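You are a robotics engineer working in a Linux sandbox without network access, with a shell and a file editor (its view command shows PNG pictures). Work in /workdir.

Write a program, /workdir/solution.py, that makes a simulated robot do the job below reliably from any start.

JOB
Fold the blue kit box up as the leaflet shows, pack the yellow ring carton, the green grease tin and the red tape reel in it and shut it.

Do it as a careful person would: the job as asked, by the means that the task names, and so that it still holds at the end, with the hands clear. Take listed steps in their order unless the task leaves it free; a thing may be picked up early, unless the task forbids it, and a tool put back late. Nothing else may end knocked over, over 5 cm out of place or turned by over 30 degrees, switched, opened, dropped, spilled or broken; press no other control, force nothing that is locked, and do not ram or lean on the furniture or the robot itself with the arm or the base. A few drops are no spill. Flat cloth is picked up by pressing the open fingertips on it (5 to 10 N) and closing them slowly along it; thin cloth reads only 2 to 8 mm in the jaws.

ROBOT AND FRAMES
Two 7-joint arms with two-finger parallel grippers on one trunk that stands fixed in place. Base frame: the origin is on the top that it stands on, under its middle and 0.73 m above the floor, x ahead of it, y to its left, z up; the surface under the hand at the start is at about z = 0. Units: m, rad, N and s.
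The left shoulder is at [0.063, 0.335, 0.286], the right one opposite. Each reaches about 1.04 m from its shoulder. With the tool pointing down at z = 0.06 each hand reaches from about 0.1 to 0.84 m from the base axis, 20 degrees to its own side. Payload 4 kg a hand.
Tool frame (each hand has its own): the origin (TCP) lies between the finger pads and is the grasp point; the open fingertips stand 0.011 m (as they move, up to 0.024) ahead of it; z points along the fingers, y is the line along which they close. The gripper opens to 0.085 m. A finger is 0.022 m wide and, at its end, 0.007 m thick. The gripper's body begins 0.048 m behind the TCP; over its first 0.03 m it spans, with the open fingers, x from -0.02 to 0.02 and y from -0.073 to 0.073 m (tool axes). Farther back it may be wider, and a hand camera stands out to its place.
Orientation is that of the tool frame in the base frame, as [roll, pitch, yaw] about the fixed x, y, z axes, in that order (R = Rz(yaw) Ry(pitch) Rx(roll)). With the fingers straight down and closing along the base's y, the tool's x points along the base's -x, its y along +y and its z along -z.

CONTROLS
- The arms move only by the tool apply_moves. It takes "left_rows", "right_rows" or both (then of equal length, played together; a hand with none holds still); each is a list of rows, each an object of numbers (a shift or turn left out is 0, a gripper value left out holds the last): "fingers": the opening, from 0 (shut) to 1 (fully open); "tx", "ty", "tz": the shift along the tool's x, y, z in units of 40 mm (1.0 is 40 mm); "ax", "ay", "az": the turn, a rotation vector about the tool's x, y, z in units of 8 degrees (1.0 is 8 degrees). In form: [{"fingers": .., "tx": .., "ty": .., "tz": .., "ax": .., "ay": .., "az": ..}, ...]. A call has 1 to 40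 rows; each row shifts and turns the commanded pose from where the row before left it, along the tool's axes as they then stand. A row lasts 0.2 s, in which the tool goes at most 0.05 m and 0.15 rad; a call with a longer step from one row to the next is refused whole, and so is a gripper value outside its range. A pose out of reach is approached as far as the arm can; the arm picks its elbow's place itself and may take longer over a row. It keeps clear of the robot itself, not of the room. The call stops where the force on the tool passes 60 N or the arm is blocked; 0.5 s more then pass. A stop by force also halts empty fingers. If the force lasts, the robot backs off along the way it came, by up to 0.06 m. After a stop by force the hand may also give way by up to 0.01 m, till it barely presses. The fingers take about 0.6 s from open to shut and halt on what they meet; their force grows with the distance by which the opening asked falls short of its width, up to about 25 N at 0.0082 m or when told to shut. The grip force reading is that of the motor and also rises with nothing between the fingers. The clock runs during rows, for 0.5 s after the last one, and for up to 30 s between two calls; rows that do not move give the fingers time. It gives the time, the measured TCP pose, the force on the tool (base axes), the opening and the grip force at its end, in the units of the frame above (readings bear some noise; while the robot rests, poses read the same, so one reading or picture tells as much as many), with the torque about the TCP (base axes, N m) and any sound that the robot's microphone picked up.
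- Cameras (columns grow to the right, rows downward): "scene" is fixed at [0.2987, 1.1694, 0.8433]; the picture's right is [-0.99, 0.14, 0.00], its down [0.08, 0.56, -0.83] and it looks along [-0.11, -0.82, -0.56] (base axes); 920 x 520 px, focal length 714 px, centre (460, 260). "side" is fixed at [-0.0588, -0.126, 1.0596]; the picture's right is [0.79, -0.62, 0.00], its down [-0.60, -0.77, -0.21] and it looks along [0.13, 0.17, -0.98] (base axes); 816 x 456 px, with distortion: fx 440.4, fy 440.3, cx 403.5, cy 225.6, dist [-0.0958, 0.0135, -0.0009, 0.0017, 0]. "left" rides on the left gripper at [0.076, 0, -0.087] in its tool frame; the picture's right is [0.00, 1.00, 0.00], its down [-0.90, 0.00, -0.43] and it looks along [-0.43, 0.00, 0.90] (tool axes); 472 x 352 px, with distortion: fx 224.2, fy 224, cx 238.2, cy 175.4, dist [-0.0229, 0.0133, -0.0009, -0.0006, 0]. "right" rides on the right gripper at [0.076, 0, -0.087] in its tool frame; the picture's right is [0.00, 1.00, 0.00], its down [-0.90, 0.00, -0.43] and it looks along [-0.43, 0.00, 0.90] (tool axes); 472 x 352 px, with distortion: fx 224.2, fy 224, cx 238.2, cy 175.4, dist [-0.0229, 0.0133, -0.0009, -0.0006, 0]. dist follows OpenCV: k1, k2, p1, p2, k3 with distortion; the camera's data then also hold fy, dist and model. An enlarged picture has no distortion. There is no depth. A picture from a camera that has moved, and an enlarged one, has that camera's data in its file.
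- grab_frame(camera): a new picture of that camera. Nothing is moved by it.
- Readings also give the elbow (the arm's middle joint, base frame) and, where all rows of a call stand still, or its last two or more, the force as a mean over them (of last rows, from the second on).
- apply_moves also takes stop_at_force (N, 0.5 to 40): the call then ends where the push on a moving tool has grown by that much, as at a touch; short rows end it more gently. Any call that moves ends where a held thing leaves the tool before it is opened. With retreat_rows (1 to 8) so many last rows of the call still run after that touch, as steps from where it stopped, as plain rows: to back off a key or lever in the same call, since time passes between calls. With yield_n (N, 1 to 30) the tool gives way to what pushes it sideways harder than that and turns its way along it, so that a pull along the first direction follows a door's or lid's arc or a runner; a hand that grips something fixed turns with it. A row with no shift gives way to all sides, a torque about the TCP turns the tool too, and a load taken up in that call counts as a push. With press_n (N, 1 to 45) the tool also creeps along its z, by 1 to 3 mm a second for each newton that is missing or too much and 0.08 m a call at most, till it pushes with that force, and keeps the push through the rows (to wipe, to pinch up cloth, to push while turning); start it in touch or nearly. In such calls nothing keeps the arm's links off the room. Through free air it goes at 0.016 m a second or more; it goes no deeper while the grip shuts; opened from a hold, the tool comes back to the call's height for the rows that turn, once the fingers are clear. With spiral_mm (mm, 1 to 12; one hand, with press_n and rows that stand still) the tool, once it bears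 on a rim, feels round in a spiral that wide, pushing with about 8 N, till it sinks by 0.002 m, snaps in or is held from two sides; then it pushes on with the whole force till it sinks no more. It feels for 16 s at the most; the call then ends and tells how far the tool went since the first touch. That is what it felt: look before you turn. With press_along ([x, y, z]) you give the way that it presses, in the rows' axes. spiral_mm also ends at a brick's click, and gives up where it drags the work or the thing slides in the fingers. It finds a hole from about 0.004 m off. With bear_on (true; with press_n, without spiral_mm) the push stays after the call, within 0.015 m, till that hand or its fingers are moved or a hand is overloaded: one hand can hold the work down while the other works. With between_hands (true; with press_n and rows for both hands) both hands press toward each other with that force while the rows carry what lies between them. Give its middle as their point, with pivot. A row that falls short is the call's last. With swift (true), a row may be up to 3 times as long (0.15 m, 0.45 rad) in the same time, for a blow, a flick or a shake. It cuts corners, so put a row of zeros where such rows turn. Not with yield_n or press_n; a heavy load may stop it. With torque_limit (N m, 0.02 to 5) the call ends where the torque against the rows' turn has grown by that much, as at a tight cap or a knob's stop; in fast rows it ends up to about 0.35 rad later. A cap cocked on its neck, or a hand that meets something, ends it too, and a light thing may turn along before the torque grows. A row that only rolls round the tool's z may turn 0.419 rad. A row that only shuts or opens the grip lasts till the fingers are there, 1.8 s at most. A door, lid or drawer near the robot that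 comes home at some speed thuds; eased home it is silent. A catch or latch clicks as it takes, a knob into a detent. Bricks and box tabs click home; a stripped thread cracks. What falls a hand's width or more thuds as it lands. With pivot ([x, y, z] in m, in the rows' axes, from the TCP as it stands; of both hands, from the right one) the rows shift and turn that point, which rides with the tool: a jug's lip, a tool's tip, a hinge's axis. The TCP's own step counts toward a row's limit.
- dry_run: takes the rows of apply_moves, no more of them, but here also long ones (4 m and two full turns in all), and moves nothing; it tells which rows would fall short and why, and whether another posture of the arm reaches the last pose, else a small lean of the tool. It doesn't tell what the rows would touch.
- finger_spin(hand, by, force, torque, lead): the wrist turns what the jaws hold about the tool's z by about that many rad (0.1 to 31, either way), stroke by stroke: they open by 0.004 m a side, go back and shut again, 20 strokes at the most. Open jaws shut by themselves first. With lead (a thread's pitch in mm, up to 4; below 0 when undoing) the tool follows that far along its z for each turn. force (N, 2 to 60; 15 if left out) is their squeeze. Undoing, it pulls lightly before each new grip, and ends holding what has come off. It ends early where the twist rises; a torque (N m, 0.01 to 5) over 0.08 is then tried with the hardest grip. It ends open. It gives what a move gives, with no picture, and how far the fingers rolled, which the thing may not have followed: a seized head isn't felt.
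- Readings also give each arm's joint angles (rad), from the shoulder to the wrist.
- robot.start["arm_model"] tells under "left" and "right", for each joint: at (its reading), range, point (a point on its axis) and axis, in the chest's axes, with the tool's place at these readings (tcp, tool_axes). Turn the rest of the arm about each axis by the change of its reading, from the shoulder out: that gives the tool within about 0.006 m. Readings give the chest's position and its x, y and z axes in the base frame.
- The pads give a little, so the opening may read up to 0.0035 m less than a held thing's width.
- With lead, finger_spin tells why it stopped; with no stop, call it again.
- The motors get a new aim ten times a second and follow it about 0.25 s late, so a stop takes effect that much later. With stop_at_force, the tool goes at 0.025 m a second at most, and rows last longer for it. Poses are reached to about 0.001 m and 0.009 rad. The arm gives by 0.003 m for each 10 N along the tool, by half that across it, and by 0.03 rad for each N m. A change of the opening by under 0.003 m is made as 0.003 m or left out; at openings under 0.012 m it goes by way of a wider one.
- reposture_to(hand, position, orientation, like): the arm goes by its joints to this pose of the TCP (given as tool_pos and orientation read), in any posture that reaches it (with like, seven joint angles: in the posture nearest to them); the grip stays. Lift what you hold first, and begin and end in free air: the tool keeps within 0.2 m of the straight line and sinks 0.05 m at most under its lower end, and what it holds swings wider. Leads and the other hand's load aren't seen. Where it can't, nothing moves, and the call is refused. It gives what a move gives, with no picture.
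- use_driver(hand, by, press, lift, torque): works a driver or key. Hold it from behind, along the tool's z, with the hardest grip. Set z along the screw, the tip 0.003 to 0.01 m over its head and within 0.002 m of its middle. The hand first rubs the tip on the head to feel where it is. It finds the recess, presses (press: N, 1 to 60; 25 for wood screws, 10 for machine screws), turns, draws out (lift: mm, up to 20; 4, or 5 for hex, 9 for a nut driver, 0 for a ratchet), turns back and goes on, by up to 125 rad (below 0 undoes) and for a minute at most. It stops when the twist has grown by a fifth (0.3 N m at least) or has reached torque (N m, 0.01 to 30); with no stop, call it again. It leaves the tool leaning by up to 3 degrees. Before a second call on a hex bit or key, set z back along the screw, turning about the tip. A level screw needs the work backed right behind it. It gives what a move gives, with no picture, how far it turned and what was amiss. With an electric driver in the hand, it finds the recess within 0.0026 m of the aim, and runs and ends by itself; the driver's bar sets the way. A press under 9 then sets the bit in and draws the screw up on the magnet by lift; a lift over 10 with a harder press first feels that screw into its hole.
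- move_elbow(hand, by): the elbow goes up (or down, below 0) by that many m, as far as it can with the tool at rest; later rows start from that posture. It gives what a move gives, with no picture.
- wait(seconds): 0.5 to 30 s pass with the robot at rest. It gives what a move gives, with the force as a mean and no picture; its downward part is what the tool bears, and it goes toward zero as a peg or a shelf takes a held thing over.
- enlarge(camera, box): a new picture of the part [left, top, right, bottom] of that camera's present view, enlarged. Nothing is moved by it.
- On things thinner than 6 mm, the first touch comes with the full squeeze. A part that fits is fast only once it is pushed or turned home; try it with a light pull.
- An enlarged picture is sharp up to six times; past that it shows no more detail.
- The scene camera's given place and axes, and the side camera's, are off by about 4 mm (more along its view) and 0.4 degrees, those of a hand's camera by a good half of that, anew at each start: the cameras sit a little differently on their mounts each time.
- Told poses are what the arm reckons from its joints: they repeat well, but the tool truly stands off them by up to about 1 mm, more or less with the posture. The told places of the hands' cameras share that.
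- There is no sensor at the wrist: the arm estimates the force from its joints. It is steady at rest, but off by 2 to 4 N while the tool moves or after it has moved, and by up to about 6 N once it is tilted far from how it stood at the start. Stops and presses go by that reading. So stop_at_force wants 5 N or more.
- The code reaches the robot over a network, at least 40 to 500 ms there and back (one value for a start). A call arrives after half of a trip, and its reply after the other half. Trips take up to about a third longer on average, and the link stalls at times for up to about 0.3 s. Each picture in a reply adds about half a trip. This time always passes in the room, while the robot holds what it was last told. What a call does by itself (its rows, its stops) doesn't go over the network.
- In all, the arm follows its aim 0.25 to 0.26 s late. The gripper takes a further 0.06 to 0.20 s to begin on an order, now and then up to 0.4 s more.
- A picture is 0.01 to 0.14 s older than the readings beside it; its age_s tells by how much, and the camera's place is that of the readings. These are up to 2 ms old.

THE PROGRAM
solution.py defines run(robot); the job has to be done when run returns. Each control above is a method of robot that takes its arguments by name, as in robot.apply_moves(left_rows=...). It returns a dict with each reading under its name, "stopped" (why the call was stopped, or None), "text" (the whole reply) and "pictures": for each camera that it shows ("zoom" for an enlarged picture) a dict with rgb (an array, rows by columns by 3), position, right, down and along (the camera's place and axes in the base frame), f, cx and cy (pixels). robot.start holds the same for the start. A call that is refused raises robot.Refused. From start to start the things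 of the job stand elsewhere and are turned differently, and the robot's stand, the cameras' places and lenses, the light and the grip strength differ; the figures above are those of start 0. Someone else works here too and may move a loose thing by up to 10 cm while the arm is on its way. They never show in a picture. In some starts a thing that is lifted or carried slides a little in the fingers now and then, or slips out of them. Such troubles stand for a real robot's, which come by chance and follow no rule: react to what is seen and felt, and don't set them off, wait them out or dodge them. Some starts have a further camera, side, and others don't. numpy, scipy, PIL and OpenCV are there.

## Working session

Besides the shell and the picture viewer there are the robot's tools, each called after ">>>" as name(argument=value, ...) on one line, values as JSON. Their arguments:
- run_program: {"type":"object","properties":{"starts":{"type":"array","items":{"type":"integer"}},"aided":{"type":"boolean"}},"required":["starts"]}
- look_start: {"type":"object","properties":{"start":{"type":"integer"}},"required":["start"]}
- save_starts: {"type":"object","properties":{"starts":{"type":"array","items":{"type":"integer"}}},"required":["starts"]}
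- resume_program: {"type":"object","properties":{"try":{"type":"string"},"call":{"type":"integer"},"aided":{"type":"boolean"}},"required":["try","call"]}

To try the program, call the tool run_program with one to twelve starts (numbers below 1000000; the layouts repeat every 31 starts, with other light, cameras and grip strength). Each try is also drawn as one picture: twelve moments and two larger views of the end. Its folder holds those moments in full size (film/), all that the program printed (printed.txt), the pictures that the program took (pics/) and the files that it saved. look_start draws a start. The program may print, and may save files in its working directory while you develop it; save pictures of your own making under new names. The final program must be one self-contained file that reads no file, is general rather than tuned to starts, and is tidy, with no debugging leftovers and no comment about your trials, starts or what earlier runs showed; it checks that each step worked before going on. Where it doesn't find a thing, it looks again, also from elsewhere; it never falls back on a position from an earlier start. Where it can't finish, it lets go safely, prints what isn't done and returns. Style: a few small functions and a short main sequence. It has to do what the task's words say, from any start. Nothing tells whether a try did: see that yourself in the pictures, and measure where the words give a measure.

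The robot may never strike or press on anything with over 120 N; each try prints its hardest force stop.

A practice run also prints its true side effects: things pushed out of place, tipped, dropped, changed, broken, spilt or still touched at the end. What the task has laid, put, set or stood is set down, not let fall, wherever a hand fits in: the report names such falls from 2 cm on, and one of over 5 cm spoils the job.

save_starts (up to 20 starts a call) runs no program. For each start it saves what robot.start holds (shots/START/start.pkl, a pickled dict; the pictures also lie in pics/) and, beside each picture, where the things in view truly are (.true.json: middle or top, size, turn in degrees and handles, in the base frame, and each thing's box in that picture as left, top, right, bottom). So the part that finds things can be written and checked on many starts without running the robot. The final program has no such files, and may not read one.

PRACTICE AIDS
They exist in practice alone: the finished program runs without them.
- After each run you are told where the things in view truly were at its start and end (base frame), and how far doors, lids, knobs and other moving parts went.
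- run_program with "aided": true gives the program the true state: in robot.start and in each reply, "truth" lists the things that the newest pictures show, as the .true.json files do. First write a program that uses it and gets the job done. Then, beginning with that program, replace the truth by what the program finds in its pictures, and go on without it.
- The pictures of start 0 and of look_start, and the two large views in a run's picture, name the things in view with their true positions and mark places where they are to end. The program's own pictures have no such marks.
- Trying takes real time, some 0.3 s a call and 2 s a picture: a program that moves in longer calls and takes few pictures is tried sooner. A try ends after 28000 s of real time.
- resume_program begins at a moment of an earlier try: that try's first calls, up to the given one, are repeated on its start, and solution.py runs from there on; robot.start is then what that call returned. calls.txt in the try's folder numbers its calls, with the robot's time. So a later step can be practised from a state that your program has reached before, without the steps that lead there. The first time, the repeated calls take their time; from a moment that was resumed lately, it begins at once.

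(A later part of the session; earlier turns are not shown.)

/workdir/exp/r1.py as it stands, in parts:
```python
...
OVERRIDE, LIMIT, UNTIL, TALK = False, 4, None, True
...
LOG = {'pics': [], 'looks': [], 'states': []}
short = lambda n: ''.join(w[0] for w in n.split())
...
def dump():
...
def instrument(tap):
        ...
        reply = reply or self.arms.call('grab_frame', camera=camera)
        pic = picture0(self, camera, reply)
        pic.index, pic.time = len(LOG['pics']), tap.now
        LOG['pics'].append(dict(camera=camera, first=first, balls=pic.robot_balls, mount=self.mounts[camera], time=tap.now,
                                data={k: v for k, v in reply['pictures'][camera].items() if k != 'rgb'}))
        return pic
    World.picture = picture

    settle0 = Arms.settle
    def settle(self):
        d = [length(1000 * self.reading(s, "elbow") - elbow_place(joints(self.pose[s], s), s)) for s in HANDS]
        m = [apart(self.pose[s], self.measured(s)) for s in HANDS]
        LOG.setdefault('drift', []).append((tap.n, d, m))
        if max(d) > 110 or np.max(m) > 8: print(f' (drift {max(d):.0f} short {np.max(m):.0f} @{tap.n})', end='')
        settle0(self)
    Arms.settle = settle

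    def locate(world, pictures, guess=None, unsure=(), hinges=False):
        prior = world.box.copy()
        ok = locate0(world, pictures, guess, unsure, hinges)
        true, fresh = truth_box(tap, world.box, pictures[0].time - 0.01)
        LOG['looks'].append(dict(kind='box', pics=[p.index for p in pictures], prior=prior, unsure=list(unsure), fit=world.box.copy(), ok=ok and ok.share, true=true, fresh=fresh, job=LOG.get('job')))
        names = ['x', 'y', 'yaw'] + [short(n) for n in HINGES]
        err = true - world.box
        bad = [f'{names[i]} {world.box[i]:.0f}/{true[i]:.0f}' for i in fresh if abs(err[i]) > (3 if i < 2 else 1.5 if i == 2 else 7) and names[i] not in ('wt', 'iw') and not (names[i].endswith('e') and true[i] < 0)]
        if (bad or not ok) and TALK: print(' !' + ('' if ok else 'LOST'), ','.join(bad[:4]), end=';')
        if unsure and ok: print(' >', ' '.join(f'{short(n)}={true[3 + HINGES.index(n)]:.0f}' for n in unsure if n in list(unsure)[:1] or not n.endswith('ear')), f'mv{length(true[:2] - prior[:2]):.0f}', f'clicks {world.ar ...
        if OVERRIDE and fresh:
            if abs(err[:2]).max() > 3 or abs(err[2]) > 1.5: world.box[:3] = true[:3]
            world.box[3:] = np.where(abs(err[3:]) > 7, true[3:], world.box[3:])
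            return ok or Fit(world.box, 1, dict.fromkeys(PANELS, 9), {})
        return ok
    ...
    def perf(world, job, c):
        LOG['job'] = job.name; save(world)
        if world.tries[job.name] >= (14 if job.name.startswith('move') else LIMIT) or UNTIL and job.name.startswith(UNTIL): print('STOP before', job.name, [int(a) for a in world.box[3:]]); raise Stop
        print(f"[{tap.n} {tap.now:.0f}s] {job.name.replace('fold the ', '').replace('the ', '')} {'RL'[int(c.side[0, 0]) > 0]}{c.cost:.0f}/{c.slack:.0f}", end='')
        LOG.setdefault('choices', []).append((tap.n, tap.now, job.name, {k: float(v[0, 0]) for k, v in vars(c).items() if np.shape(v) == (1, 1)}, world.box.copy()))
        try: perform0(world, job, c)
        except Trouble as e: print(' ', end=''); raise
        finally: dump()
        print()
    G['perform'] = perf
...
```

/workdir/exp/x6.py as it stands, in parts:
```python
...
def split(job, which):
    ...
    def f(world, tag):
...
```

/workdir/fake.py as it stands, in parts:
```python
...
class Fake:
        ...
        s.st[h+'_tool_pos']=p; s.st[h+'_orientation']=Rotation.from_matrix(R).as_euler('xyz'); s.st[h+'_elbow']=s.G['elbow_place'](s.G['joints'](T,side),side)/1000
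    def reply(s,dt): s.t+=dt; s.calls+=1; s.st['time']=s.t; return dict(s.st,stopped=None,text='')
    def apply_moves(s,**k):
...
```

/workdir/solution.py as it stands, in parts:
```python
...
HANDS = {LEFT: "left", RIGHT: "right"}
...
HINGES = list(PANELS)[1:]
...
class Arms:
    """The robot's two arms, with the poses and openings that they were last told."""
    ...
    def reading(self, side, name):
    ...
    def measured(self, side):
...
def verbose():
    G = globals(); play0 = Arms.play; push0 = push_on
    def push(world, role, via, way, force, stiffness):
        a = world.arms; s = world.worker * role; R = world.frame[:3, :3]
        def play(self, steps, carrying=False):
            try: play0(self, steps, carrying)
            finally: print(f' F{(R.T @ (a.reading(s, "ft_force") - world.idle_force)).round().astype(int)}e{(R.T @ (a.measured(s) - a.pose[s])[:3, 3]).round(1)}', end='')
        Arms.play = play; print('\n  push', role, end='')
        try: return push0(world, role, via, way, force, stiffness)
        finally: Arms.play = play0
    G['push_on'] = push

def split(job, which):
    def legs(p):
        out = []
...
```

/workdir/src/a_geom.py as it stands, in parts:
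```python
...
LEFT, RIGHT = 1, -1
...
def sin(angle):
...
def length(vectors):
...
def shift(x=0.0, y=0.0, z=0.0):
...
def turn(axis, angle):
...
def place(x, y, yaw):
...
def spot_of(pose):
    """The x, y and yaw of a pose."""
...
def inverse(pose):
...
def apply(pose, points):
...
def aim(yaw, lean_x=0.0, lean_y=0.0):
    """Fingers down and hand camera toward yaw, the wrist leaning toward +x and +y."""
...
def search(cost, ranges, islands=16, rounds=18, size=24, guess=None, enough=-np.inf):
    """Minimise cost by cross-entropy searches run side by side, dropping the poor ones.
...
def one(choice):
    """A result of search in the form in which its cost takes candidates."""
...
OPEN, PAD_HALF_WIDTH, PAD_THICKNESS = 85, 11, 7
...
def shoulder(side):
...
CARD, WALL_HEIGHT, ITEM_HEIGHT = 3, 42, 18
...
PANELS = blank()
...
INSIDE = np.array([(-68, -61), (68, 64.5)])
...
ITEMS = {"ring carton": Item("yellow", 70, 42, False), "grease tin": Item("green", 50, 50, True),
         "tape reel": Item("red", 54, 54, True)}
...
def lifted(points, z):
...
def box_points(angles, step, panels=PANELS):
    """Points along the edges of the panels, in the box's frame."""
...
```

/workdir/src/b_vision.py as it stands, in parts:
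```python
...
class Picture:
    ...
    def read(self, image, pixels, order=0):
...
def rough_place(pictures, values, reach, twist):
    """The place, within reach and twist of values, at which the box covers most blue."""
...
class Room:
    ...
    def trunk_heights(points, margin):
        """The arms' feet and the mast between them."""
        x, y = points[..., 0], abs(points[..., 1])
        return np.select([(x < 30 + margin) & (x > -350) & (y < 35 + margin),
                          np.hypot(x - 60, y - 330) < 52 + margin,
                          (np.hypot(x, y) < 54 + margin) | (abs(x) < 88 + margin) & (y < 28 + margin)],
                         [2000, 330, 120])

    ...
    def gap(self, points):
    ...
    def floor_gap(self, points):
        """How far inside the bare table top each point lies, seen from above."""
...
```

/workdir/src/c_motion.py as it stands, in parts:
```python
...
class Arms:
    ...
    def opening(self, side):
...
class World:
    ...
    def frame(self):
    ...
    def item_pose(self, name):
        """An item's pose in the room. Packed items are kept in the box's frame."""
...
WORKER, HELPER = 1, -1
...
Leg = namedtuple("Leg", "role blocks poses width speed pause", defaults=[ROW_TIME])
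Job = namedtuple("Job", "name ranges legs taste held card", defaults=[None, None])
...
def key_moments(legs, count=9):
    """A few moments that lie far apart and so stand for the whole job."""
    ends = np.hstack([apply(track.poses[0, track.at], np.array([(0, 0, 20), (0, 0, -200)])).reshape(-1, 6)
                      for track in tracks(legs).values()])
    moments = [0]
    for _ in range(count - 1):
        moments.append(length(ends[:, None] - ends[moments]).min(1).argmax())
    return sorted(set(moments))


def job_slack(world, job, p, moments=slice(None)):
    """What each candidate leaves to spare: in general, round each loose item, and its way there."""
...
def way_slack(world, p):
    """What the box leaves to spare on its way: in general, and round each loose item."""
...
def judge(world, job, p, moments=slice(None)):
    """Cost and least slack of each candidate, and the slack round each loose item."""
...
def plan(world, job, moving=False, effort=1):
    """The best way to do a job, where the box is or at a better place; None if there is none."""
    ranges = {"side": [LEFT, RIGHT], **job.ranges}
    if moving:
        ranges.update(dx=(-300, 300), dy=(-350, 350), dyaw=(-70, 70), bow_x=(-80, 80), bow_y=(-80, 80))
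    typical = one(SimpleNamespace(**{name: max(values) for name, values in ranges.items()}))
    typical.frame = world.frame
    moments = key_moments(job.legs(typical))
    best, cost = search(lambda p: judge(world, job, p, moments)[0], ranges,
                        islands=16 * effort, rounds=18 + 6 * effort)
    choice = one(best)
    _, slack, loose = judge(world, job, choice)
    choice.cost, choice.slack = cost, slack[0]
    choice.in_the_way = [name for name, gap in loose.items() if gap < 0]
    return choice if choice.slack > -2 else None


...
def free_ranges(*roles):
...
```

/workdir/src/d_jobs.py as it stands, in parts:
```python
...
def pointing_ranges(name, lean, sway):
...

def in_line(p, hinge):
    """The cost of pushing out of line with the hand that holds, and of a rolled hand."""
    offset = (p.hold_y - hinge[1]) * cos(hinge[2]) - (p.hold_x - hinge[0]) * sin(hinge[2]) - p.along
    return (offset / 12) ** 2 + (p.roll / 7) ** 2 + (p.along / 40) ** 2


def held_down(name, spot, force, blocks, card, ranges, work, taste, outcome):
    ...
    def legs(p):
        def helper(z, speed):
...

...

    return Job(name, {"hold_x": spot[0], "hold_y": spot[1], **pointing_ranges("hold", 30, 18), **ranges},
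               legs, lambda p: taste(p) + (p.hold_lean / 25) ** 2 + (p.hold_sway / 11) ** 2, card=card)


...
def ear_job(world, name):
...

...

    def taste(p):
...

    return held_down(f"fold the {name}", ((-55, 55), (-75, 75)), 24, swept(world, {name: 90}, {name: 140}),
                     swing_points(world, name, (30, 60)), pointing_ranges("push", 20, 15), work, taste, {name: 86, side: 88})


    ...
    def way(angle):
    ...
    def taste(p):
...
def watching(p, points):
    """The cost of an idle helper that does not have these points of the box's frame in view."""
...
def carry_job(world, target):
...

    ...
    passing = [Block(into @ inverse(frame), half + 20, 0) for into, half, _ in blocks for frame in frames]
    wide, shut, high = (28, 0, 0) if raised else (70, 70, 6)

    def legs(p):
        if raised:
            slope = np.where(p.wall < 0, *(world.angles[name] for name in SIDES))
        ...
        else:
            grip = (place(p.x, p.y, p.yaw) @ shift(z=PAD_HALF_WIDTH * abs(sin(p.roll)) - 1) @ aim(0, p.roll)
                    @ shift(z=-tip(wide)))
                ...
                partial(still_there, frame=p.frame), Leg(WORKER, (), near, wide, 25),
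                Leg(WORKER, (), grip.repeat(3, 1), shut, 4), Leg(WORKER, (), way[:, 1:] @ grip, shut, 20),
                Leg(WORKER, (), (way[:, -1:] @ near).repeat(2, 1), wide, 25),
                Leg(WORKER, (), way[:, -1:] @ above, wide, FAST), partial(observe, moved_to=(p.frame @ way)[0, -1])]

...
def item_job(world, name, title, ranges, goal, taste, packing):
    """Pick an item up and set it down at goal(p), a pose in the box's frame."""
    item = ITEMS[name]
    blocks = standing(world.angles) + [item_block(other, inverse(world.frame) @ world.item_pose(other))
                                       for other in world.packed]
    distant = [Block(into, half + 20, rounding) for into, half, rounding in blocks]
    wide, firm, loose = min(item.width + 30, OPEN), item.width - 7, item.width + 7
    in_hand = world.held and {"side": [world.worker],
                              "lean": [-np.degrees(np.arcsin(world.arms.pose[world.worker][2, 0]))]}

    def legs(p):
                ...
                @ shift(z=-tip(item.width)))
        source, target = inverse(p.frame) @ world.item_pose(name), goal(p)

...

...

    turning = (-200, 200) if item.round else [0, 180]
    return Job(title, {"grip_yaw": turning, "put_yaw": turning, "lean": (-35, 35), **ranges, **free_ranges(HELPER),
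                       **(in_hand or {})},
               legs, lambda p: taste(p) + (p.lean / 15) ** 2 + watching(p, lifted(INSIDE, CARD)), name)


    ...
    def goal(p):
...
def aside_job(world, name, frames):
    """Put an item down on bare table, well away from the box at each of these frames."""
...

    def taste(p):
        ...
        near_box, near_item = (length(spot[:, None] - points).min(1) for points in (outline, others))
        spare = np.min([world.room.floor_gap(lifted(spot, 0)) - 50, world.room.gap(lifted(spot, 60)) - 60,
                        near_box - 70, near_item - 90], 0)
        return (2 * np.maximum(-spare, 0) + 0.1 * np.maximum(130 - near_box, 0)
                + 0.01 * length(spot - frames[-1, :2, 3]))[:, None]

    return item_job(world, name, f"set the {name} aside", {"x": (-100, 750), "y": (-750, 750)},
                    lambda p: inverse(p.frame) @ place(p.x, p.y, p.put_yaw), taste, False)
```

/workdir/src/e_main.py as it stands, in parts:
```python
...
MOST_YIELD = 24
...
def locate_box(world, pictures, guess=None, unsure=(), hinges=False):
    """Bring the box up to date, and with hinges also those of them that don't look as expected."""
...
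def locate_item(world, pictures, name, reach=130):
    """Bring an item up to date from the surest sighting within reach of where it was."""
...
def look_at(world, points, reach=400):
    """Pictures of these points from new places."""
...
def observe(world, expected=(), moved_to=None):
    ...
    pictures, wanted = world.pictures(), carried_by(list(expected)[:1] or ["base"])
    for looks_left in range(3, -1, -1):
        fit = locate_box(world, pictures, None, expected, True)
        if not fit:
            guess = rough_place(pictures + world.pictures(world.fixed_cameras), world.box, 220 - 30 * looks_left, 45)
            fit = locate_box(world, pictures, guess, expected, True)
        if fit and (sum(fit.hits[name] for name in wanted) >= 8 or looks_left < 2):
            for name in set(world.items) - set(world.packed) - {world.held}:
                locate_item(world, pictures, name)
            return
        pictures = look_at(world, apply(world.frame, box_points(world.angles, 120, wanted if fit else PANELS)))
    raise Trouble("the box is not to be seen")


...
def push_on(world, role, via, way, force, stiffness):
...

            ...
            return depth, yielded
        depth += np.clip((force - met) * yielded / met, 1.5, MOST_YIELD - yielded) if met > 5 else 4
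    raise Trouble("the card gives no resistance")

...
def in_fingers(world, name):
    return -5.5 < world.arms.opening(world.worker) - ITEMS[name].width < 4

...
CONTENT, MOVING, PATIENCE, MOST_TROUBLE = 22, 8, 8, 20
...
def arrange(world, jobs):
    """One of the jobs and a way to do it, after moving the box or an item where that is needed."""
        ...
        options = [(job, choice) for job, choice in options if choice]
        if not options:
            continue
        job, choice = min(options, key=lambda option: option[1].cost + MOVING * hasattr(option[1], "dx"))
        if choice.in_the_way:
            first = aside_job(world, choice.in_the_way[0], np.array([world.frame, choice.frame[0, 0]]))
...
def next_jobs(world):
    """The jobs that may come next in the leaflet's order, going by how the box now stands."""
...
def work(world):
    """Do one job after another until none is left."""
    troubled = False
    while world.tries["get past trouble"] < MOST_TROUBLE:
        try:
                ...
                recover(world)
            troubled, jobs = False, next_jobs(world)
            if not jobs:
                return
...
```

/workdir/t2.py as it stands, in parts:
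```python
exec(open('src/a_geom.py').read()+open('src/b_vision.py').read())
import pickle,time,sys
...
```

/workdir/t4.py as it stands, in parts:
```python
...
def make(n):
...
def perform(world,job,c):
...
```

```bash
cd /workdir; cp -r src src_bak4; cat > ed.py <<'E'
import sys
def sub(f,a,b,n=1):
    p='/workdir/src/'+f if not f.startswith('/') else f; s=open(p).read()
    assert s.count(a)>=1 and (n==0 or s.count(a)==n),(f,s.count(a),a[:60])
    open(p,'w').write(s.replace(a,b))
E
python - <<'E'
from ed import sub
sub('b_vision.py','''        """The arms' feet and the mast between them."""''','''        """The arms' feet and the mast between them, which leans back."""''')
sub('b_vision.py','''[(x < 30 + margin) & (x > -350) & (y < 35 + margin),''','''[(x < 15 + margin) & (x > -350) & (y < 28 + margin),''')
sub('b_vision.py','''[2000, 330, 120])''','''[215 - 4.2 * x, 330, 120])''')
# carry
sub('d_jobs.py','''    wide, shut, high = (28, 0, 0) if raised else (70, 70, 6)

    def legs(p):
        if raised:''','''    wide, shut, high = (28, 0, 0) if raised else (70, 70, 3)

    def pressed(p, poses):
        """Flat card needs some 14 N, and an arm gives the more the farther out it reaches."""
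        return poses if raised else shift(z=-np.maximum(2 + reach_out(p, WORKER, poses) ** 2 / 28000, 4.5)) @ poses

    def legs(p):
        if raised:''')
sub('d_jobs.py','''shift(z=PAD_HALF_WIDTH * abs(sin(p.roll)) - 1) @ aim(0, p.roll)''','''shift(z=CARD + PAD_HALF_WIDTH * abs(sin(p.roll))) @ aim(0, p.roll)''')
sub('d_jobs.py','''                Leg(WORKER, (), grip.repeat(3, 1), shut, 4), Leg(WORKER, (), way[:, 1:] @ grip, shut, 20),
''','''                Leg(WORKER, (), pressed(p, grip).repeat(3, 1), shut, 4),
                Leg(WORKER, (), pressed(p, way[:, 1:] @ grip), shut, 20),
''')
sub('d_jobs.py','''def in_line(p, hinge):''','''def reach_out(p, role, poses):
    """How far from under its shoulder a hand is at these poses in the box's frame."""
    return length((p.frame @ poses - shoulder(p.side * role))[..., :2, 3])


def in_line(p, hinge):''')
sub('d_jobs.py','''    return Job(name, {"hold_x": spot[0], "hold_y": spot[1], **pointing_ranges("hold", 30, 18), **ranges},
               legs, lambda p: taste(p) + (p.hold_lean / 25) ** 2 + (p.hold_sway / 11) ** 2, card=card)''','''    def weak_hold(p):
        far = np.maximum(reach_out(p, HELPER, shift(p.hold_x, p.hold_y)) - 600, 0)
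        return (far / 100) ** 2 + (p.hold_lean / 25) ** 2 + (p.hold_sway / 11) ** 2

    return Job(name, {"hold_x": spot[0], "hold_y": spot[1], **pointing_ranges("hold", 30, 18), **ranges},
               legs, lambda p: taste(p) + weak_hold(p), card=card)''')
sub('d_jobs.py','''((-55, 55), (-75, 75)), 24, swept''','''((-55, 55), (-50, 50)), 28, swept''')
# items
sub('d_jobs.py','''    wide, firm, loose = min(item.width + 30, OPEN), item.width - 7, item.width + 7
''','''    skew = 0 if packing or item.round else 35
    wide, firm, loose = min(item.width + 30 + skew, OPEN), item.width - 7, item.width + 7
''')
sub('d_jobs.py','''    """Pick an item up and set it down at goal(p), a pose in the box's frame."""''','''    """Pick an item up and set it down at goal(p), a pose in the box's frame.

    In a tight spot the jaws may come askew to it, since it turns as they shut."""''')
sub('d_jobs.py','''inverse(p.frame) @ world.item_pose(name), goal(p)''','''inverse(p.frame) @ world.item_pose(name) @ turn(Z, p.skew), goal(p)''')
sub('d_jobs.py','''    return Job(title, {"grip_yaw": turning, "put_yaw": turning, "lean": (-35, 35), **ranges, **free_ranges(HELPER),
                       **(in_hand or {})},
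               legs, lambda p: taste(p) + (p.lean / 15) ** 2 + watching(p, lifted(INSIDE, CARD)), name)''','''    ranges = {"grip_yaw": turning, "put_yaw": turning, "lean": (-40, 40), "skew": (-skew, skew), **ranges,
              **free_ranges(HELPER), **(in_hand or {})}
    return Job(title, ranges, legs, lambda p: taste(p) + (p.lean / 15) ** 2 + (p.skew / 10) ** 2
               + watching(p, lifted(INSIDE, CARD)), name)''')
sub('d_jobs.py','''        spare = np.min([world.room.floor_gap(lifted(spot, 0)) - 50, world.room.gap(lifted(spot, 60)) - 60,
                        near_box - 70, near_item - 90], 0)
        return (2 * np.maximum(-spare, 0) + 0.1 * np.maximum(130 - near_box, 0)
''','''        elbow_room = world.room.gap(lifted(spot, 110))
        spare = np.min([world.room.floor_gap(lifted(spot, 0)) - 50, elbow_room - 60, near_box - 70, near_item - 90], 0)
        return (2 * np.maximum(-spare, 0) + 0.1 * np.maximum(130 - near_box, 0) + 0.1 * np.maximum(170 - elbow_room, 0)
''')
sub('d_jobs.py','''{"x": (-100, 750), "y": (-750, 750)},
                    lambda''','''{"x": (-100, 750), "y": (-750, 750), "put_yaw": (-200, 200)},
                    lambda''')
sub('e_main.py','''world.arms.opening(world.worker) - ITEMS[name].width < 4''','''world.arms.opening(world.worker) - ITEMS[name].width < 8''')
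sub('e_main.py','''        depth += np.clip((force - met) * yielded / met, 1.5, MOST_YIELD - yielded) if met > 5 else 4''','''        depth += np.clip((force - met) * yielded / met, 1.5, min(MOST_YIELD - yielded, 6)) if met > 5 else 4''')
sub('e_main.py','''    for looks_left in range(3, -1, -1):
        fit = locate_box(world, pictures, None, expected, True)
        if not fit:
            guess = rough_place(pictures + world.pictures(world.fixed_cameras), world.box, 220 - 30 * looks_left, 45)
            fit = locate_box(world, pictures, guess, expected, True)
        if fit and (sum(fit.hits[name] for name in wanted) >= 8 or looks_left < 2):
            for name in set(world.items) - set(world.packed) - {world.held}:
                locate_item(world, pictures, name)
            return
        pictures = look_at(world, apply(world.frame, box_points(world.angles, 120, wanted if fit else PANELS)))
''','''    for reach in (130, 220, 350, 600):
        fit = locate_box(world, pictures, None, expected, True)
        if not fit:
            guess = rough_place(pictures + world.pictures(world.fixed_cameras), world.box, reach, reach / 3)
            fit = locate_box(world, pictures, guess, expected, True)
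        if fit and (sum(fit.hits[name] for name in wanted) >= 8 or reach > 300):
            for name in set(world.items) - set(world.packed) - {world.held}:
                locate_item(world, pictures, name)
            return
        points = box_points(world.angles, 120, wanted if fit else PANELS)
        pictures = look_at(world, apply(world.frame if fit else place(*guess[:3]), points))
''')
sub('e_main.py','''        if not options:
            continue
        job, choice = min(options, key=lambda option: option[1].cost + MOVING * hasattr(option[1], "dx"))
        if choice.in_the_way:''','''        job, choice = min(options, key=lambda option: option[1].cost + MOVING * hasattr(option[1], "dx"),
                          default=(jobs[0], None))
        if not choice and (world.held or not job.held):
            continue
        if not choice:
            first = aside_job(world, job.held, world.frame[None])
        elif choice.in_the_way:''')
sub('/workdir/fake.py',"return dict(s.st,stopped=None,text='')","return dict(s.st,stopped=None,text='heard: click')")
E
cat > t4all.sh <<'E'
#!/bin/sh
cd /workdir; (python t4.py $(seq 0 2 30) > v/a.txt 2>&1 & python t4.py $(seq 1 2 29) > v/b.txt 2>&1; wait); sort -n v/a.txt v/b.txt
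E
chmod +x t4all.sh; python t4.py 1 7
```

```text
1 sim 448 cpu 27 move:L2/16[213, -326, -111] ls:L4/9 set:R4/30 move:R5/15[448, -440, -93] rs:R8/3 lfe:L5/15 rbe:R6/15 rfe:R8/15 move:R1/21[414, -392, -138] lbe:R5/15 move:R4/15[320, -305, -135] fw:L2/6 rlw:R8/5 llw:R16/2 lf:R9/15 raise:R1/17 pack:L12/2 pack:R2/8 pack:R6/12 shut:R3/6
7 sim 426 cpu 36 ls:R8/8 move:R1/15[312, -365, -89] move:L1/28[318, -370, -86] rs:R4/10 lbe:L3/11 lfe:L2/14 rbe:R2/15 rfe:R6/5 move:L1/16[255, -227, -126] move:L0/15[252, -228, -130] move:L0/16[252, -230, -143] fw:L2/6 llw:R10/6 rlw:R11/1 lf:R5/15 raise:R1/15 pack:L6/5 pack:R3/7 pack:R3/15 shut:R3/0
```

```bash
cd /workdir; timeout 575 ./t4all.sh | sed 's/\[[-0-9, ]*\]//g'
```

```text
0 sim 204 cpu 42 rs:R6/10 ls:R7/2 lbe:R6/10 rbe:R8/-1 lfe:R8/8 move:R1/22 rfe:R3/9 set:L8/15 TROUBLE no way was found to fold the front wall
1 sim 448 cpu 29 move:L2/16 ls:L4/9 set:R4/30 move:R5/15 rs:R8/3 lfe:L5/15 rbe:R6/15 rfe:R8/15 move:R1/21 lbe:R5/15 move:R4/15 fw:L2/6 rlw:R8/5 llw:R16/2 lf:R9/15 raise:R1/17 pack:L12/2 pack:R2/8 pack:R6/12 shut:R3/6
2 sim 477 cpu 63 set:L10/17 move:L6/15 ls:L5/10 move:L0/25 rs:R5/2 lfe:L2/13 rbe:R6/0 move:R1/16 lbe:R2/12 rfe:L6/15 fw:L4/14 move:L8/1 llw:R3/7 move:L0/24 rlw:L6/2 move:L2/17 move:L0/35 lf:R2/14 raise:R1/15 pack:L1/20 pack:R3/14 pack:R6/6 TROUBLE no way was found to shut the lid
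3 sim 381 cpu 13 ls:L3/10 rs:R11/-0 rbe:R1/10 lfe:L1/17 lbe:R2/10 rfe:L4/0 fw:L3/7 rlw:R12/16 llw:R19/6 lf:R9/15 raise:R2/14 pack:R14/8 pack:R1/9 pack:R4/13 shut:R3/6
4 sim 461 cpu 32 ls:L3/10 move:L0/19 rs:R4/10 lbe:R2/12 rbe:R3/0 lfe:R10/2 move:L1/16 rfe:R3/6 move:L2/12 fw:L2/-1 rlw:R4/6 move:L1/17 llw:L2/6 lf:R4/9 raise:R1/16 pack:L3/16 pack:R2/16 pack:L3/10 move:L2/30 shut:R2/15
5 sim 406 cpu 21 ls:R16/-1 move:R1/16 rs:R7/8 lfe:L2/11 rbe:R2/15 lbe:L4/16 move:R1/9 rfe:L3/8 fw:L4/7 llw:R9/5 move:R1/15 rlw:R6/2 lf:R5/15 raise:R1/15 pack:L2/15 pack:R2/9 pack:R3/15 shut:R1/6
6 sim 444 cpu 26 ls:L4/10 move:L2/11 rs:R6/8 rbe:R3/11 rfe:R5/9 lfe:L13/0 move:L1/11 lbe:L1/15 move:L1/17 fw:L2/1 move:L2/11 llw:R4/4 rlw:R8/1 lf:L9/1 raise:R4/16 pack:L2/20 pack:L6/10 pack:R7/15 shut:R9/9
7 sim 416 cpu 20 ls:R8/3 set:R3/32 move:L2/16 rs:R4/10 lfe:L1/15 rbe:R2/9 rfe:R4/8 move:L1/17 lbe:R2/9 fw:L2/6 llw:R9/2 rlw:R12/6 lf:R7/15 raise:R1/16 pack:L6/5 pack:R3/11 pack:R3/13 shut:R3/11
8 sim 461 cpu 26 ls:R5/4 move:R1/16 rs:R3/10 rfe:R2/5 rbe:R4/11 lbe:R7/2 lfe:L7/-1 move:L1/19 fw:L5/7 move:R1/17 rlw:R2/6 llw:L2/6 lf:L8/5 raise:R3/16 pack:R4/10 pack:R7/19 pack:L7/10 move:R1/15 shut:R2/8
9 sim 410 cpu 21 ls:L4/10 rs:R7/5 lfe:L1/15 rbe:R1/8 lbe:L4/2 move:L1/12 rfe:L3/15 fw:L3/5 llw:R9/-2 move:L1/19 rlw:R4/5 lf:R5/5 raise:R5/11 pack:L1/15 pack:R2/10 pack:R3/16 move:R1/15 shut:R1/7
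10 sim 519 cpu 75 move:R2/25 rs:L8/-2 move:R3/14 ls:R6/4 lfe:R3/18 rfe:L8/12 move:R3/15 lbe:R3/8 rbe:L3/7 fw:R3/-0 move:L2/15 llw:R5/6 rlw:L5/3 set:R6/15 move:L1/15 lf:R4/14 raise:R18/2 move:L2/17 pack:R3/17 pack:L2/14 pack:L6/6 move:R2/18 shut:L6/11
11 sim 203 cpu 46 ls:L3/11 move:L2/12 move:R2/16 rs:R4/10 rbe:R2/11 lbe:L6/10 lfe:L8/4 set:R7/16 move:R2/17 rfe:L2/5 TROUBLE no way was found to fold the front wall
12 sim 411 cpu 16 ls:L5/15 move:R3/15 rs:R8/12 lfe:L3/15 rbe:R5/16 rfe:R6/12 lbe:R7/10 move:R4/15 fw:L2/5 rlw:R8/7 llw:R12/-1 lf:R8/15 raise:R3/15 pack:L2/16 pack:R2/9 pack:R6/13 shut:R3/6
13 sim 63 cpu 32 ls:L13/1 move:L1/15 move:L2/15 TROUBLE no way was found to fold the right side
14 sim 526 cpu 38 ls:L12/0 move:L10/6 set:L5/15 move:L20/7 rs:R4/9 lfe:R2/6 rfe:L3/15 move:R1/16 rbe:R1/9 move:R1/19 lbe:R2/14 fw:L3/13 move:L1/15 llw:L2/6 move:L1/15 rlw:R3/5 lf:R17/-1 raise:L14/0 pack:L3/17 pack:R5/16 pack:R6/10 shut:R14/2
15 sim 448 cpu 46 ls:L8/4 move:L1/16 rs:R3/10 lbe:L2/6 lfe:L2/15 rfe:R3/10 rbe:R7/9 move:R1/9 fw:L3/0 move:L1/22 llw:R3/5 rlw:L2/3 move:L2/17 lf:R4/14 raise:L5/14 pack:L1/15 pack:L4/10 pack:R3/10 shut:R6/15
16 sim 414 cpu 19 ls:R5/15 move:R1/19 rs:L7/9 rfe:L1/9 lbe:R3/13 move:L2/16 lfe:L2/15 move:L1/16 rbe:R4/13 fw:L2/6 llw:R12/2 rlw:R13/7 lf:R10/16 raise:R1/16 pack:R9/9 pack:R1/10 pack:R3/10 shut:R3/9
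17 sim 487 cpu 34 move:R1/15 ls:L5/7 set:R5/16 move:L1/15 rs:R3/10 rbe:R1/8 lbe:R2/15 lfe:L6/6 move:L1/15 rfe:L4/9 fw:L6/1 move:L2/15 rlw:R2/6 llw:L3/5 lf:R4/8 move:L1/15 raise:R5/17 pack:L5/13 pack:R8/1 pack:R3/10 shut:R7/10
18 sim 473 cpu 26 ls:R4/15 set:R4/26 move:L2/15 rs:R5/3 lfe:L2/15 rbe:R4/15 rfe:R6/7 lbe:R8/11 move:R1/15 fw:L1/6 rlw:R10/5 move:L3/9 llw:R6/5 lf:R4/-1 raise:R3/15 set:R20/2 pack:R1/17 pack:R3/7 pack:R6/13 move:R2/15 shut:R1/6
19 sim 463 cpu 30 ls:L13/0 move:L5/6 rs:L4/11 rfe:L11/6 move:R8/-2 lfe:L2/17 move:L1/12 rbe:R2/10 lbe:R2/8 fw:L4/7 move:L1/35 rlw:R4/1 llw:L5/5 lf:L9/4 raise:R5/8 pack:R1/17 pack:R2/12 pack:R4/13 shut:R9/15
20 sim 417 cpu 20 rs:L7/9 move:R2/16 ls:R6/10 rbe:L3/14 lfe:R5/16 lbe:R5/16 rfe:R10/2 fw:R6/15 rlw:L3/5 llw:R8/3 move:R2/16 lf:L2/-0 move:R2/15 raise:L2/11 pack:L7/-0 pack:R1/8 pack:R3/7 move:R3/15 shut:L2/6
21 sim 478 cpu 35 ls:L10/3 move:R3/6 rs:R4/2 rfe:R5/10 move:R1/30 lfe:L2/16 rbe:R3/2 lbe:R7/4 move:R2/15 fw:L2/2 move:L1/15 rlw:R2/6 llw:L4/8 lf:R5/5 move:L1/15 raise:R2/16 pack:R1/19 pack:R3/17 pack:L6/15 move:R1/16 shut:R2/10
22 sim 388 cpu 13 ls:L7/6 rs:R11/0 lfe:L2/16 rbe:R2/11 lbe:R8/2 move:R3/15 rfe:L4/1 fw:L1/7 rlw:R13/15 llw:R12/1 lf:R10/14 raise:R3/16 pack:L7/10 pack:R1/9 pack:R2/12 shut:R3/6
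23 sim 442 cpu 28 move:L2/15 ls:L3/7 move:L2/14 rs:R9/4 lfe:L2/8 rbe:R3/7 lbe:R5/12 move:R1/15 rfe:L4/3 move:R1/13 fw:L1/6 rlw:R9/3 llw:R14/4 lf:R10/15 raise:R1/15 set:L19/7 pack:L3/15 pack:R3/10 pack:R4/13 shut:R2/6
24 sim 521 cpu 28 ls:L9/4 move:L4/6 rs:R4/10 rfe:L3/12 lfe:L5/2 lbe:R8/2 move:R2/11 rbe:R2/16 fw:L2/4 move:L1/15 rlw:L2/6 llw:R3/6 move:R2/16 lf:R4/8 raise:L18/1 set:L20/10 pack:L2/21 pack:R3/17 pack:L8/15 shut:R17/-0
25 sim 465 cpu 33 ls:R5/9 move:L2/17 rs:R3/4 lbe:L2/13 rfe:R5/10 rbe:R8/1 lfe:R16/0 move:L1/15 fw:L5/8 move:R1/15 rlw:L2/5 llw:R5/6 move:R1/21 lf:R4/15 raise:R1/17 pack:L1/15 pack:L3/18 move:R1/15 pack:L4/7 move:L1/32 shut:R3/15
26 sim 601 cpu 56 rs:L6/16 move:L3/15 ls:R11/0 lbe:R10/1 move:L3/15 rbe:R4/10 move:L2/28 rfe:R4/10 move:L4/17 lfe:R5/9 fw:L20/0 move:L2/21 llw:L5/3 move:L1/14 move:L0/18 rlw:L2/6 set:R11/15 move:R4/13 lf:R4/12 move:R4/15 raise:R6/13 pack:R5/11 pack:R2/15 pack:R4/9 shut:R16/5
27 sim 520 cpu 43 set:L8/15 move:R1/20 rs:R4/4 move:R0/16 ls:R9/1 rfe:R3/10 lbe:L2/9 lfe:R5/13 move:L2/11 rbe:R1/9 move:L2/10 fw:L6/15 llw:L8/-1 move:L2/15 rlw:R4/6 lf:R5/-1 move:L3/11 raise:L4/13 pack:L3/16 pack:L4/15 pack:R5/14 move:L5/13 shut:R4/7
28 sim 437 cpu 28 ls:L11/-1 move:L0/17 move:L4/2 rs:R3/10 rbe:R4/11 lbe:L6/8 rfe:R13/2 lfe:L10/0 move:L1/18 move:L0/20 fw:L3/-1 move:L1/16 rlw:L2/6 llw:R2/5 lf:L13/-1 raise:R5/14 pack:L1/15 pack:L4/8 pack:R8/13 shut:R13/11
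29 sim 185 cpu 46 ls:L6/2 set:R6/16 move:L1/16 rs:R3/1 lbe:L2/12 lfe:L4/15 rfe:R8/4 move:R1/28 rbe:R1/7 TROUBLE no way was found to fold the front wall
30 sim 494 cpu 47 move:R2/16 ls:L5/10 move:L2/15 rs:R6/9 rbe:R1/9 move:R1/15 lbe:R3/13 move:R1/15 lfe:L2/12 move:R5/2 rfe:L4/8 move:L4/15 fw:L3/7 llw:L3/2 move:L24/0 rlw:R5/8 lf:R4/11 move:L4/7 raise:L3/16 pack:L3/16 pack:R3/7 pack:L7/15 move:R2/18 shut:R3/9
```

```bash
cd /workdir; cat > t7.py <<'E'
exec(open('t4.py').read().split("if __name__")[0])
import copy
def explain(w,job,moving,effort):
    ranges={"side":[LEFT,RIGHT],**job.ranges}
    if moving: ranges.update(dx=(-300,300),dy=(-350,350),dyaw=(-moving,moving),bow_x=(-80,80),bow_y=(-80,80))
    typical=one(SimpleNamespace(**{k:max(v) for k,v in ranges.items()})); typical.frame=w.frame
    moments=key_moments(job.legs(typical))
    best,cost=search(lambda p:judge(w,job,p,moments)[0],ranges,islands=16*effort,rounds=18+6*effort)
    c=one(best); cost2,slack,loose=judge(w,job,c)
    s,_,_=job_slack(w,job,c)
    if moving: s=s+way_slack(w,c)[0]
    print(f'  {cost:.0f}/{cost2[0]:.0f}',np.ravel(s).round().astype(int).tolist(),' '.join(f'{k}={v:.0f}' for k,v in vars(best).items() if k not in('rock','squeeze','sink')),np.round(spot_of(c.frame[0,0])))
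for n in map(int,sys.argv[1:]):
    f,w=make(n); out=[]
    try:
        for _ in range(30):
            jobs=next_jobs(w)
            if not jobs: break
            perform(w,*arrange(w,jobs))
    except Trouble as e:
        print(n,e,w.box[:3].round(),{k:np.round(v[:2]).tolist() for k,v in w.items.items()})
        pickle.dump({k:v for k,v in vars(w).items() if k in('box','items','packed','worker')}|{'pose':w.arms.pose},open(f'v/stuck{n}.pkl','wb'))
        print('  joint room floor rollspan blocks | joint room floor rollspan blocks | arms card | floor_end floor_way room_end room_way')
        for mv,e in((0,2),(70,4),(70,4),(180,4),(180,4)): explain(w,jobs[0],mv,e)
E
(python t7.py 0 > v/a.txt;python t7.py 11 >> v/a.txt; python t7.py 13 >> v/a.txt) & (python t7.py 29 > v/b.txt; python t7.py 2 >> v/b.txt); wait; cat v/a.txt v/b.txt
```

```text
0 no way was found to fold the front wall [ 213.  100. -170.] {'ring carton': [239.0, 406.0], 'grease tin': [45.0, -195.0], 'tape reel': [330.0, 421.0]}
  joint room floor rollspan blocks | joint room floor rollspan blocks | arms card | floor_end floor_way room_end room_way
  109/139 [46, 7, 54, 177, 69, 0, 3, 54, 173, 10, -24, 34] side=-1 hold_x=37 hold_y=9 hold_yaw=-200 hold_lean=-25 hold_sway=-8 camera=-1 along=-10 roll=-0 [ 213.  100. -170.]
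  5/102 [-21, 32, 54, 125, 94, 29, 39, 57, 183, 21, 5, 56, 30, 15, 26, 31] side=1 hold_x=3 hold_y=56 hold_yaw=122 hold_lean=24 hold_sway=-1 camera=1 along=3 roll=-0 dx=43 dy=-220 dyaw=0 bow_x=-0 bow_y=0 [ 256. -120. -170.]
  5/102 [-21, 27, 55, 122, 87, 49, 35, 62, 192, 20, 9, 49, 40, 25, 36, 40] side=1 hold_x=-1 hold_y=68 hold_yaw=151 hold_lean=18 hold_sway=-1 camera=1 along=-1 roll=2 dx=34 dy=-222 dyaw=-0 bow_x=-9 bow_y=0 [ 247. -123. -170.]
  5/104 [-22, 25, 54, 121, 102, 81, 18, 52, 195, 26, 11, 49, 40, 15, 36, 41] side=1 hold_x=6 hold_y=61 hold_yaw=-199 hold_lean=26 hold_sway=-1 camera=1 along=7 roll=1 dx=35 dy=-222 dyaw=0 bow_x=-0 bow_y=0 [ 248. -122. -170.]
  6/64 [-12, 15, 54, 96, 99, 38, 35, 59, 188, 21, 6, 59, 35, 15, 27, 31] side=1 hold_x=-6 hold_y=59 hold_yaw=140 hold_lean=17 hold_sway=-5 camera=1 along=-6 roll=0 dx=47 dy=-258 dyaw=4 bow_x=-0 bow_y=-0 [ 260. -158. -166.]
11 no way was found to fold the front wall [ 249.   74. -169.] {'ring carton': [180.0, 537.0], 'grease tin': [525.0, -131.0], 'tape reel': [99.0, -174.0]}
  joint room floor rollspan blocks | joint room floor rollspan blocks | arms card | floor_end floor_way room_end room_way
  80/113 [8, 28, 55, 170, 69, 0, 7, 49, 172, 0, -17, 79] side=-1 hold_x=37 hold_y=-10 hold_yaw=-29 hold_lean=27 hold_sway=12 camera=1 along=-10 roll=-6 [ 249.   74. -169.]
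  4/116 [-25, 30, 54, 115, 76, 16, 35, 58, 175, 23, 15, 49, 35, 40, 35, 40] side=1 hold_x=-6 hold_y=70 hold_yaw=-137 hold_lean=-14 hold_sway=-7 camera=1 along=-6 roll=0 dx=62 dy=-154 dyaw=13 bow_x=0 bow_y=-1 [ 311.  -81. -156.]
  5/782 [-26, 18, 54, -153, 98, 86, 32, 56, 197, 25, 13, 39, 70, 56, 74, 54] side=1 hold_x=4 hold_y=66 hold_yaw=-200 hold_lean=24 hold_sway=-1 camera=1 along=5 roll=1 dx=12 dy=-178 dyaw=9 bow_x=-0 bow_y=-0 [ 261. -104. -160.]
  5/110 [-23, 27, 54, 118, 103, 74, 38, 60, 195, 26, 15, 59, 60, 56, 74, 54] side=1 hold_x=6 hold_y=70 hold_yaw=-200 hold_lean=21 hold_sway=-2 camera=1 along=8 roll=1 dx=11 dy=-187 dyaw=3 bow_x=0 bow_y=0 [ 260. -113. -167.]
  5/804 [-25, 27, 54, -159, 84, 61, 35, 61, 193, 18, 9, 49, 60, 56, 74, 54] side=1 hold_x=-2 hold_y=66 hold_yaw=146 hold_lean=18 hold_sway=-2 camera=1 along=-2 roll=0 dx=10 dy=-182 dyaw=6 bow_x=-0 bow_y=1 [ 259. -108. -163.]
13 no way was found to fold the right side [ 193. -163.  161.] {'ring carton': [74.0, 90.0], 'grease tin': [164.0, -601.0], 'tape reel': [316.0, -479.0]}
  joint room floor rollspan blocks | joint room floor rollspan blocks | arms card | floor_end floor_way room_end room_way
  5/78 [48, -16, 58, 171, 159, 93, 20, 48, 198, 31, 10, 19] side=1 hold_x=-22 hold_y=-27 hold_yaw=-121 hold_lean=28 hold_sway=-7 camera=1 along=-18 roll=1 [ 193. -163.  161.]
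  8/84 [47, -16, 58, 172, 159, 92, 14, 45, 198, 42, 0, 19, 20, 25, 17, 25] side=1 hold_x=-8 hold_y=-35 hold_yaw=-150 hold_lean=30 hold_sway=8 camera=1 along=-23 roll=2 dx=4 dy=8 dyaw=4 bow_x=-1 bow_y=-0 [ 197. -155.  165.]
  6/40 [51, -6, 58, 172, 159, 16, 17, 50, 189, 20, 7, 19, 20, 15, 17, 16] side=1 hold_x=-25 hold_y=48 hold_yaw=-45 hold_lean=-25 hold_sway=-12 camera=1 along=38 roll=-1 dx=24 dy=65 dyaw=8 bow_x=-0 bow_y=0 [217. -99. 169.]
  6/79 [47, -16, 58, 170, 159, 30, 22, 48, 195, 15, 8, 19, 20, 25, 17, 25] side=1 hold_x=-35 hold_y=-18 hold_yaw=-19 hold_lean=-19 hold_sway=-16 camera=1 along=-18 roll=-0 dx=-2 dy=0 dyaw=-1 bow_x=1 bow_y=-1 [ 191. -163.  161.]
  15/16 [35, 14, 58, 167, 159, 27, 28, 47, 191, 31, 13, 40, 10, 15, 17, 16] side=-1 hold_x=-16 hold_y=18 hold_yaw=72 hold_lean=-26 hold_sway=15 camera=-1 along=29 roll=6 dx=67 dy=295 dyaw=9 bow_x=-0 bow_y=-18 [260. 132. 170.]
2 no way was found to shut the lid [220.  28. 172.] {'ring carton': [0.0, 39.0], 'grease tin': [-23.0, -18.0], 'tape reel': [36.0, -19.0]}
  joint room floor rollspan blocks | joint room floor rollspan blocks | arms card | floor_end floor_way room_end room_way
  52/57 [-9, 15, 54, 149, 39, 15, 37, 72, 139, 97, 36, 21] side=-1 along1=35 roll1=20 flip1=0 along-1=12 roll-1=11 flip-1=0 [220.  28. 172.]
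  11/120 [15, 33, 57, 157, 39, 6, 33, 68, 134, 96, -24, 19, 20, 23, 15, 23] side=-1 along1=12 roll1=17 flip1=180 along-1=12 roll-1=16 flip-1=180 dx=-8 dy=-60 dyaw=8 bow_x=0 bow_y=-1 [ 212.  -32. -180.]
  10/12 [15, 30, 64, 182, 39, 15, 24, 77, 156, 98, 8, 19, 20, 23, 15, 13] side=-1 along1=8 roll1=11 flip1=0 along-1=3 roll-1=6 flip-1=180 dx=3 dy=-345 dyaw=13 bow_x=-5 bow_y=33 [ 222. -317. -175.]
  13/13 [15, 15, 60, 170, 39, 15, 32, 73, 135, 97, 16, 19, 20, 23, 15, 13] side=-1 along1=35 roll1=14 flip1=180 along-1=8 roll-1=11 flip-1=0 dx=2 dy=-196 dyaw=8 bow_x=-5 bow_y=22 [ 221. -168. -180.]
  11/17 [15, 33, 58, 157, 39, 5, 35, 65, 137, 96, 5, 19, 20, 23, 15, 18] side=-1 along1=11 roll1=16 flip1=0 along-1=6 roll-1=18 flip-1=180 dx=-7 dy=-62 dyaw=9 bow_x=4 bow_y=2 [ 212.  -34. -178.]
```

```bash
cd /workdir; python - <<'E'
from ed import sub
sub('c_motion.py','''    moments = key_moments(job.legs(typical))
    best, cost = search(lambda p: judge(world, job, p, moments)[0], ranges,
                        islands=16 * effort, rounds=18 + 6 * effort)
    choice = one(best)
    _, slack, loose = judge(world, job, choice)
    choice.cost, choice.slack = cost, slack[0]
    choice.in_the_way = [name for name, gap in loose.items() if gap < 0]
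    return choice if choice.slack > -2 else None
''','''    (moments, count), guess = key_moments(job.legs(typical)), None
    for _ in range(4):
        best, cost = search(lambda p: judge(world, job, p, moments)[0], ranges,
                            islands=16 * effort, rounds=18 + 6 * effort, guess=guess)
        choice, guess = one(best), vars(best)
        (choice.cost,), (choice.slack,), loose = judge(world, job, choice)
        if choice.cost < cost + 4 or cost > 60:
            break
        moments.append(max(range(count), key=lambda moment: judge(world, job, choice, [*moments, moment])[0]))
    choice.in_the_way = [name for name, gap in loose.items() if gap < 0]
    return choice if choice.slack > -2 else None
''')
sub('c_motion.py','''    """A few moments that lie far apart and so stand for the whole job."""''','''    """A few moments that lie far apart and so stand for the whole job, and how many it has."""''')
sub('c_motion.py','''    return sorted(set(moments))''','''    return sorted(set(moments)), len(ends)''')
sub('c_motion.py','''    """The best way to do a job, where the box is or at a better place; None if there is none."""''','''    """The best way to do a job, where the box is or at a better place; None if there is none.

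    The search looks at a few moments only, and takes in more where its result fails at them."""''')
E
timeout 578 ./t4all.sh | sed 's/\[[-0-9, ]*\]//g' | awk '{n=gsub(/move:/,"m:"); print $0, "MOVES", n}' | cut -c1-330 > v/c.txt; grep -c TROUBLE v/c.txt; awk '{print $1,$3,$5,$NF}' v/c.txt | tr '\n' ';'; grep TROUBLE v/c.txt
```

```text
0
```

```bash
cd /workdir; sleep 200; pgrep -f t4.py; cat > t4sum.sh <<'E'
#!/bin/sh
cd /workdir; sort -n v/a.txt v/b.txt | sed 's/\[[-0-9, ]*\]//g' | awk '{n=gsub(/move:/,"m:"); print $0, "MOVES", n}' > v/c.txt; awk '{print $1,"t"$3,"cpu"$5,"m"$NF}' v/c.txt | tr '\n' ';'; echo; grep -E "TROUBLE|ERR|Trace" v/c.txt
E
chmod +x t4sum.sh; ./t4sum.sh
```

```text
0 t452 cpu33 m2;1 t453 cpu34 m5;2 t568 cpu59 m7;3 t388 cpu14 m0;4 t424 cpu28 m2;5 t414 cpu23 m3;6 t441 cpu35 m3;7 t448 cpu30 m5;8 t467 cpu34 m3;9 t412 cpu26 m2;10 t501 cpu50 m4;11 t463 cpu39 m3;12 t421 cpu26 m3;13 t523 cpu47 m6;14 t488 cpu36 m4;15 t418 cpu35 m3;16 t414 cpu21 m2;17 t446 cpu32 m4;18 t464 cpu30 m3;19 t475 cpu32 m4;20 t422 cpu32 m5;21 t460 cpu28 m2;22 t385 cpu16 m1;23 t437 cpu35 m3;24 t460 cpu35 m3;25 t446 cpu30 m4;26 t573 cpu108 m7;27 t457 cpu40 m5;29 t509 cpu43 m5;
```

```bash
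cd /workdir; python - <<'E'
from ed import sub
R='/workdir/exp/r1.py'
sub(R,'''        if (bad or not ok) and TALK: print(''','''        LOG['lost'] = 0 if ok else LOG.get('lost', 0) + 1
        if LOG['lost'] > 40: print('STOP lost'); raise Stop
        if (bad or not ok) and TALK and LOG['lost'] < 3: print(''')
sub(R,'''    settle0 = Arms.settle
''','''    play0 = Arms.play
    def play(self, steps, carrying=False):
        try: play0(self, steps, carrying)
        except Trouble:
            import sys; f = sys._getframe(1); names = []
            while f and f.f_code.co_name not in ('perf', 'work'):
                names.append(f.f_code.co_name + (str(f.f_locals.get('index', '')) if f.f_code.co_name == 'perform' else '')); f = f.f_back
            print(f" <{tap.n} {'<'.join(names[:3])}", *[f"{HANDS[s][0]}{self.measured(s)[:3, 3].round().astype(int).tolist()}F{self.reading(s, 'ft_force').round().astype(int).tolist()}".replace(' ', '') for s in HANDS], end='>')
            raise
    Arms.play = play

    settle0 = Arms.settle
''')
sub(R,'''{'RL'[int(c.side[0, 0]) > 0]}{c.cost:.0f}/{c.slack:.0f}", end='')''','''{'RL'[int(c.side[0, 0]) > 0]}{c.cost:.0f}/{c.slack:.0f}", end=''); t0 = tap.n''')
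sub(R,'''print(f"[{tap.n} {tap.now:.0f}s] {job.name.replace('fold the ', '').replace('the ', '')} ''','''print(f"[{tap.n}] {short(job.name[9:]) if job.name.startswith('fold') else job.name.split()[0] + ' ' * bool(job.held) + (job.held or '').split(' ')[-1]} ''')
sub(R,'''        finally: dump()
        print()''','''        finally: dump()
        print(end=' ')''')
sub(R,'''print(' >', ' '.join(f'{short(n)}={true[3 + HINGES.index(n)]:.0f}' for n in unsure if n in list(unsure)[:1] or not n.endswith('ear')), f'mv{length(true[:2] - prior[:2]):.0f}', f'clicks {world.arms.clicks}' * ('front wall' in unsure), end='')''','''print('>' + ','.join(f'{true[3 + HINGES.index(n)]:.0f}' for n in unsure if n in list(unsure)[:1] or not n.endswith('ear')), f'mv{length(true[:2] - prior[:2]):.0f}' * int(length(true[:2] - prior[:2]) > 5), f'clicks{world.arms.clicks}' * ('front wall' in unsure), end='')''')
sub('e_main.py','''    troubled = False
    while world.tries["get past trouble"] < MOST_TROUBLE:''','''    troubled, jobs = False, next_jobs(world)
    while world.tries["get past trouble"] < MOST_TROUBLE:''')
E
./mk2 exp/r1.py; python -c "import ast;ast.parse(open('solution.py').read())"
```

```text
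(no output)
```

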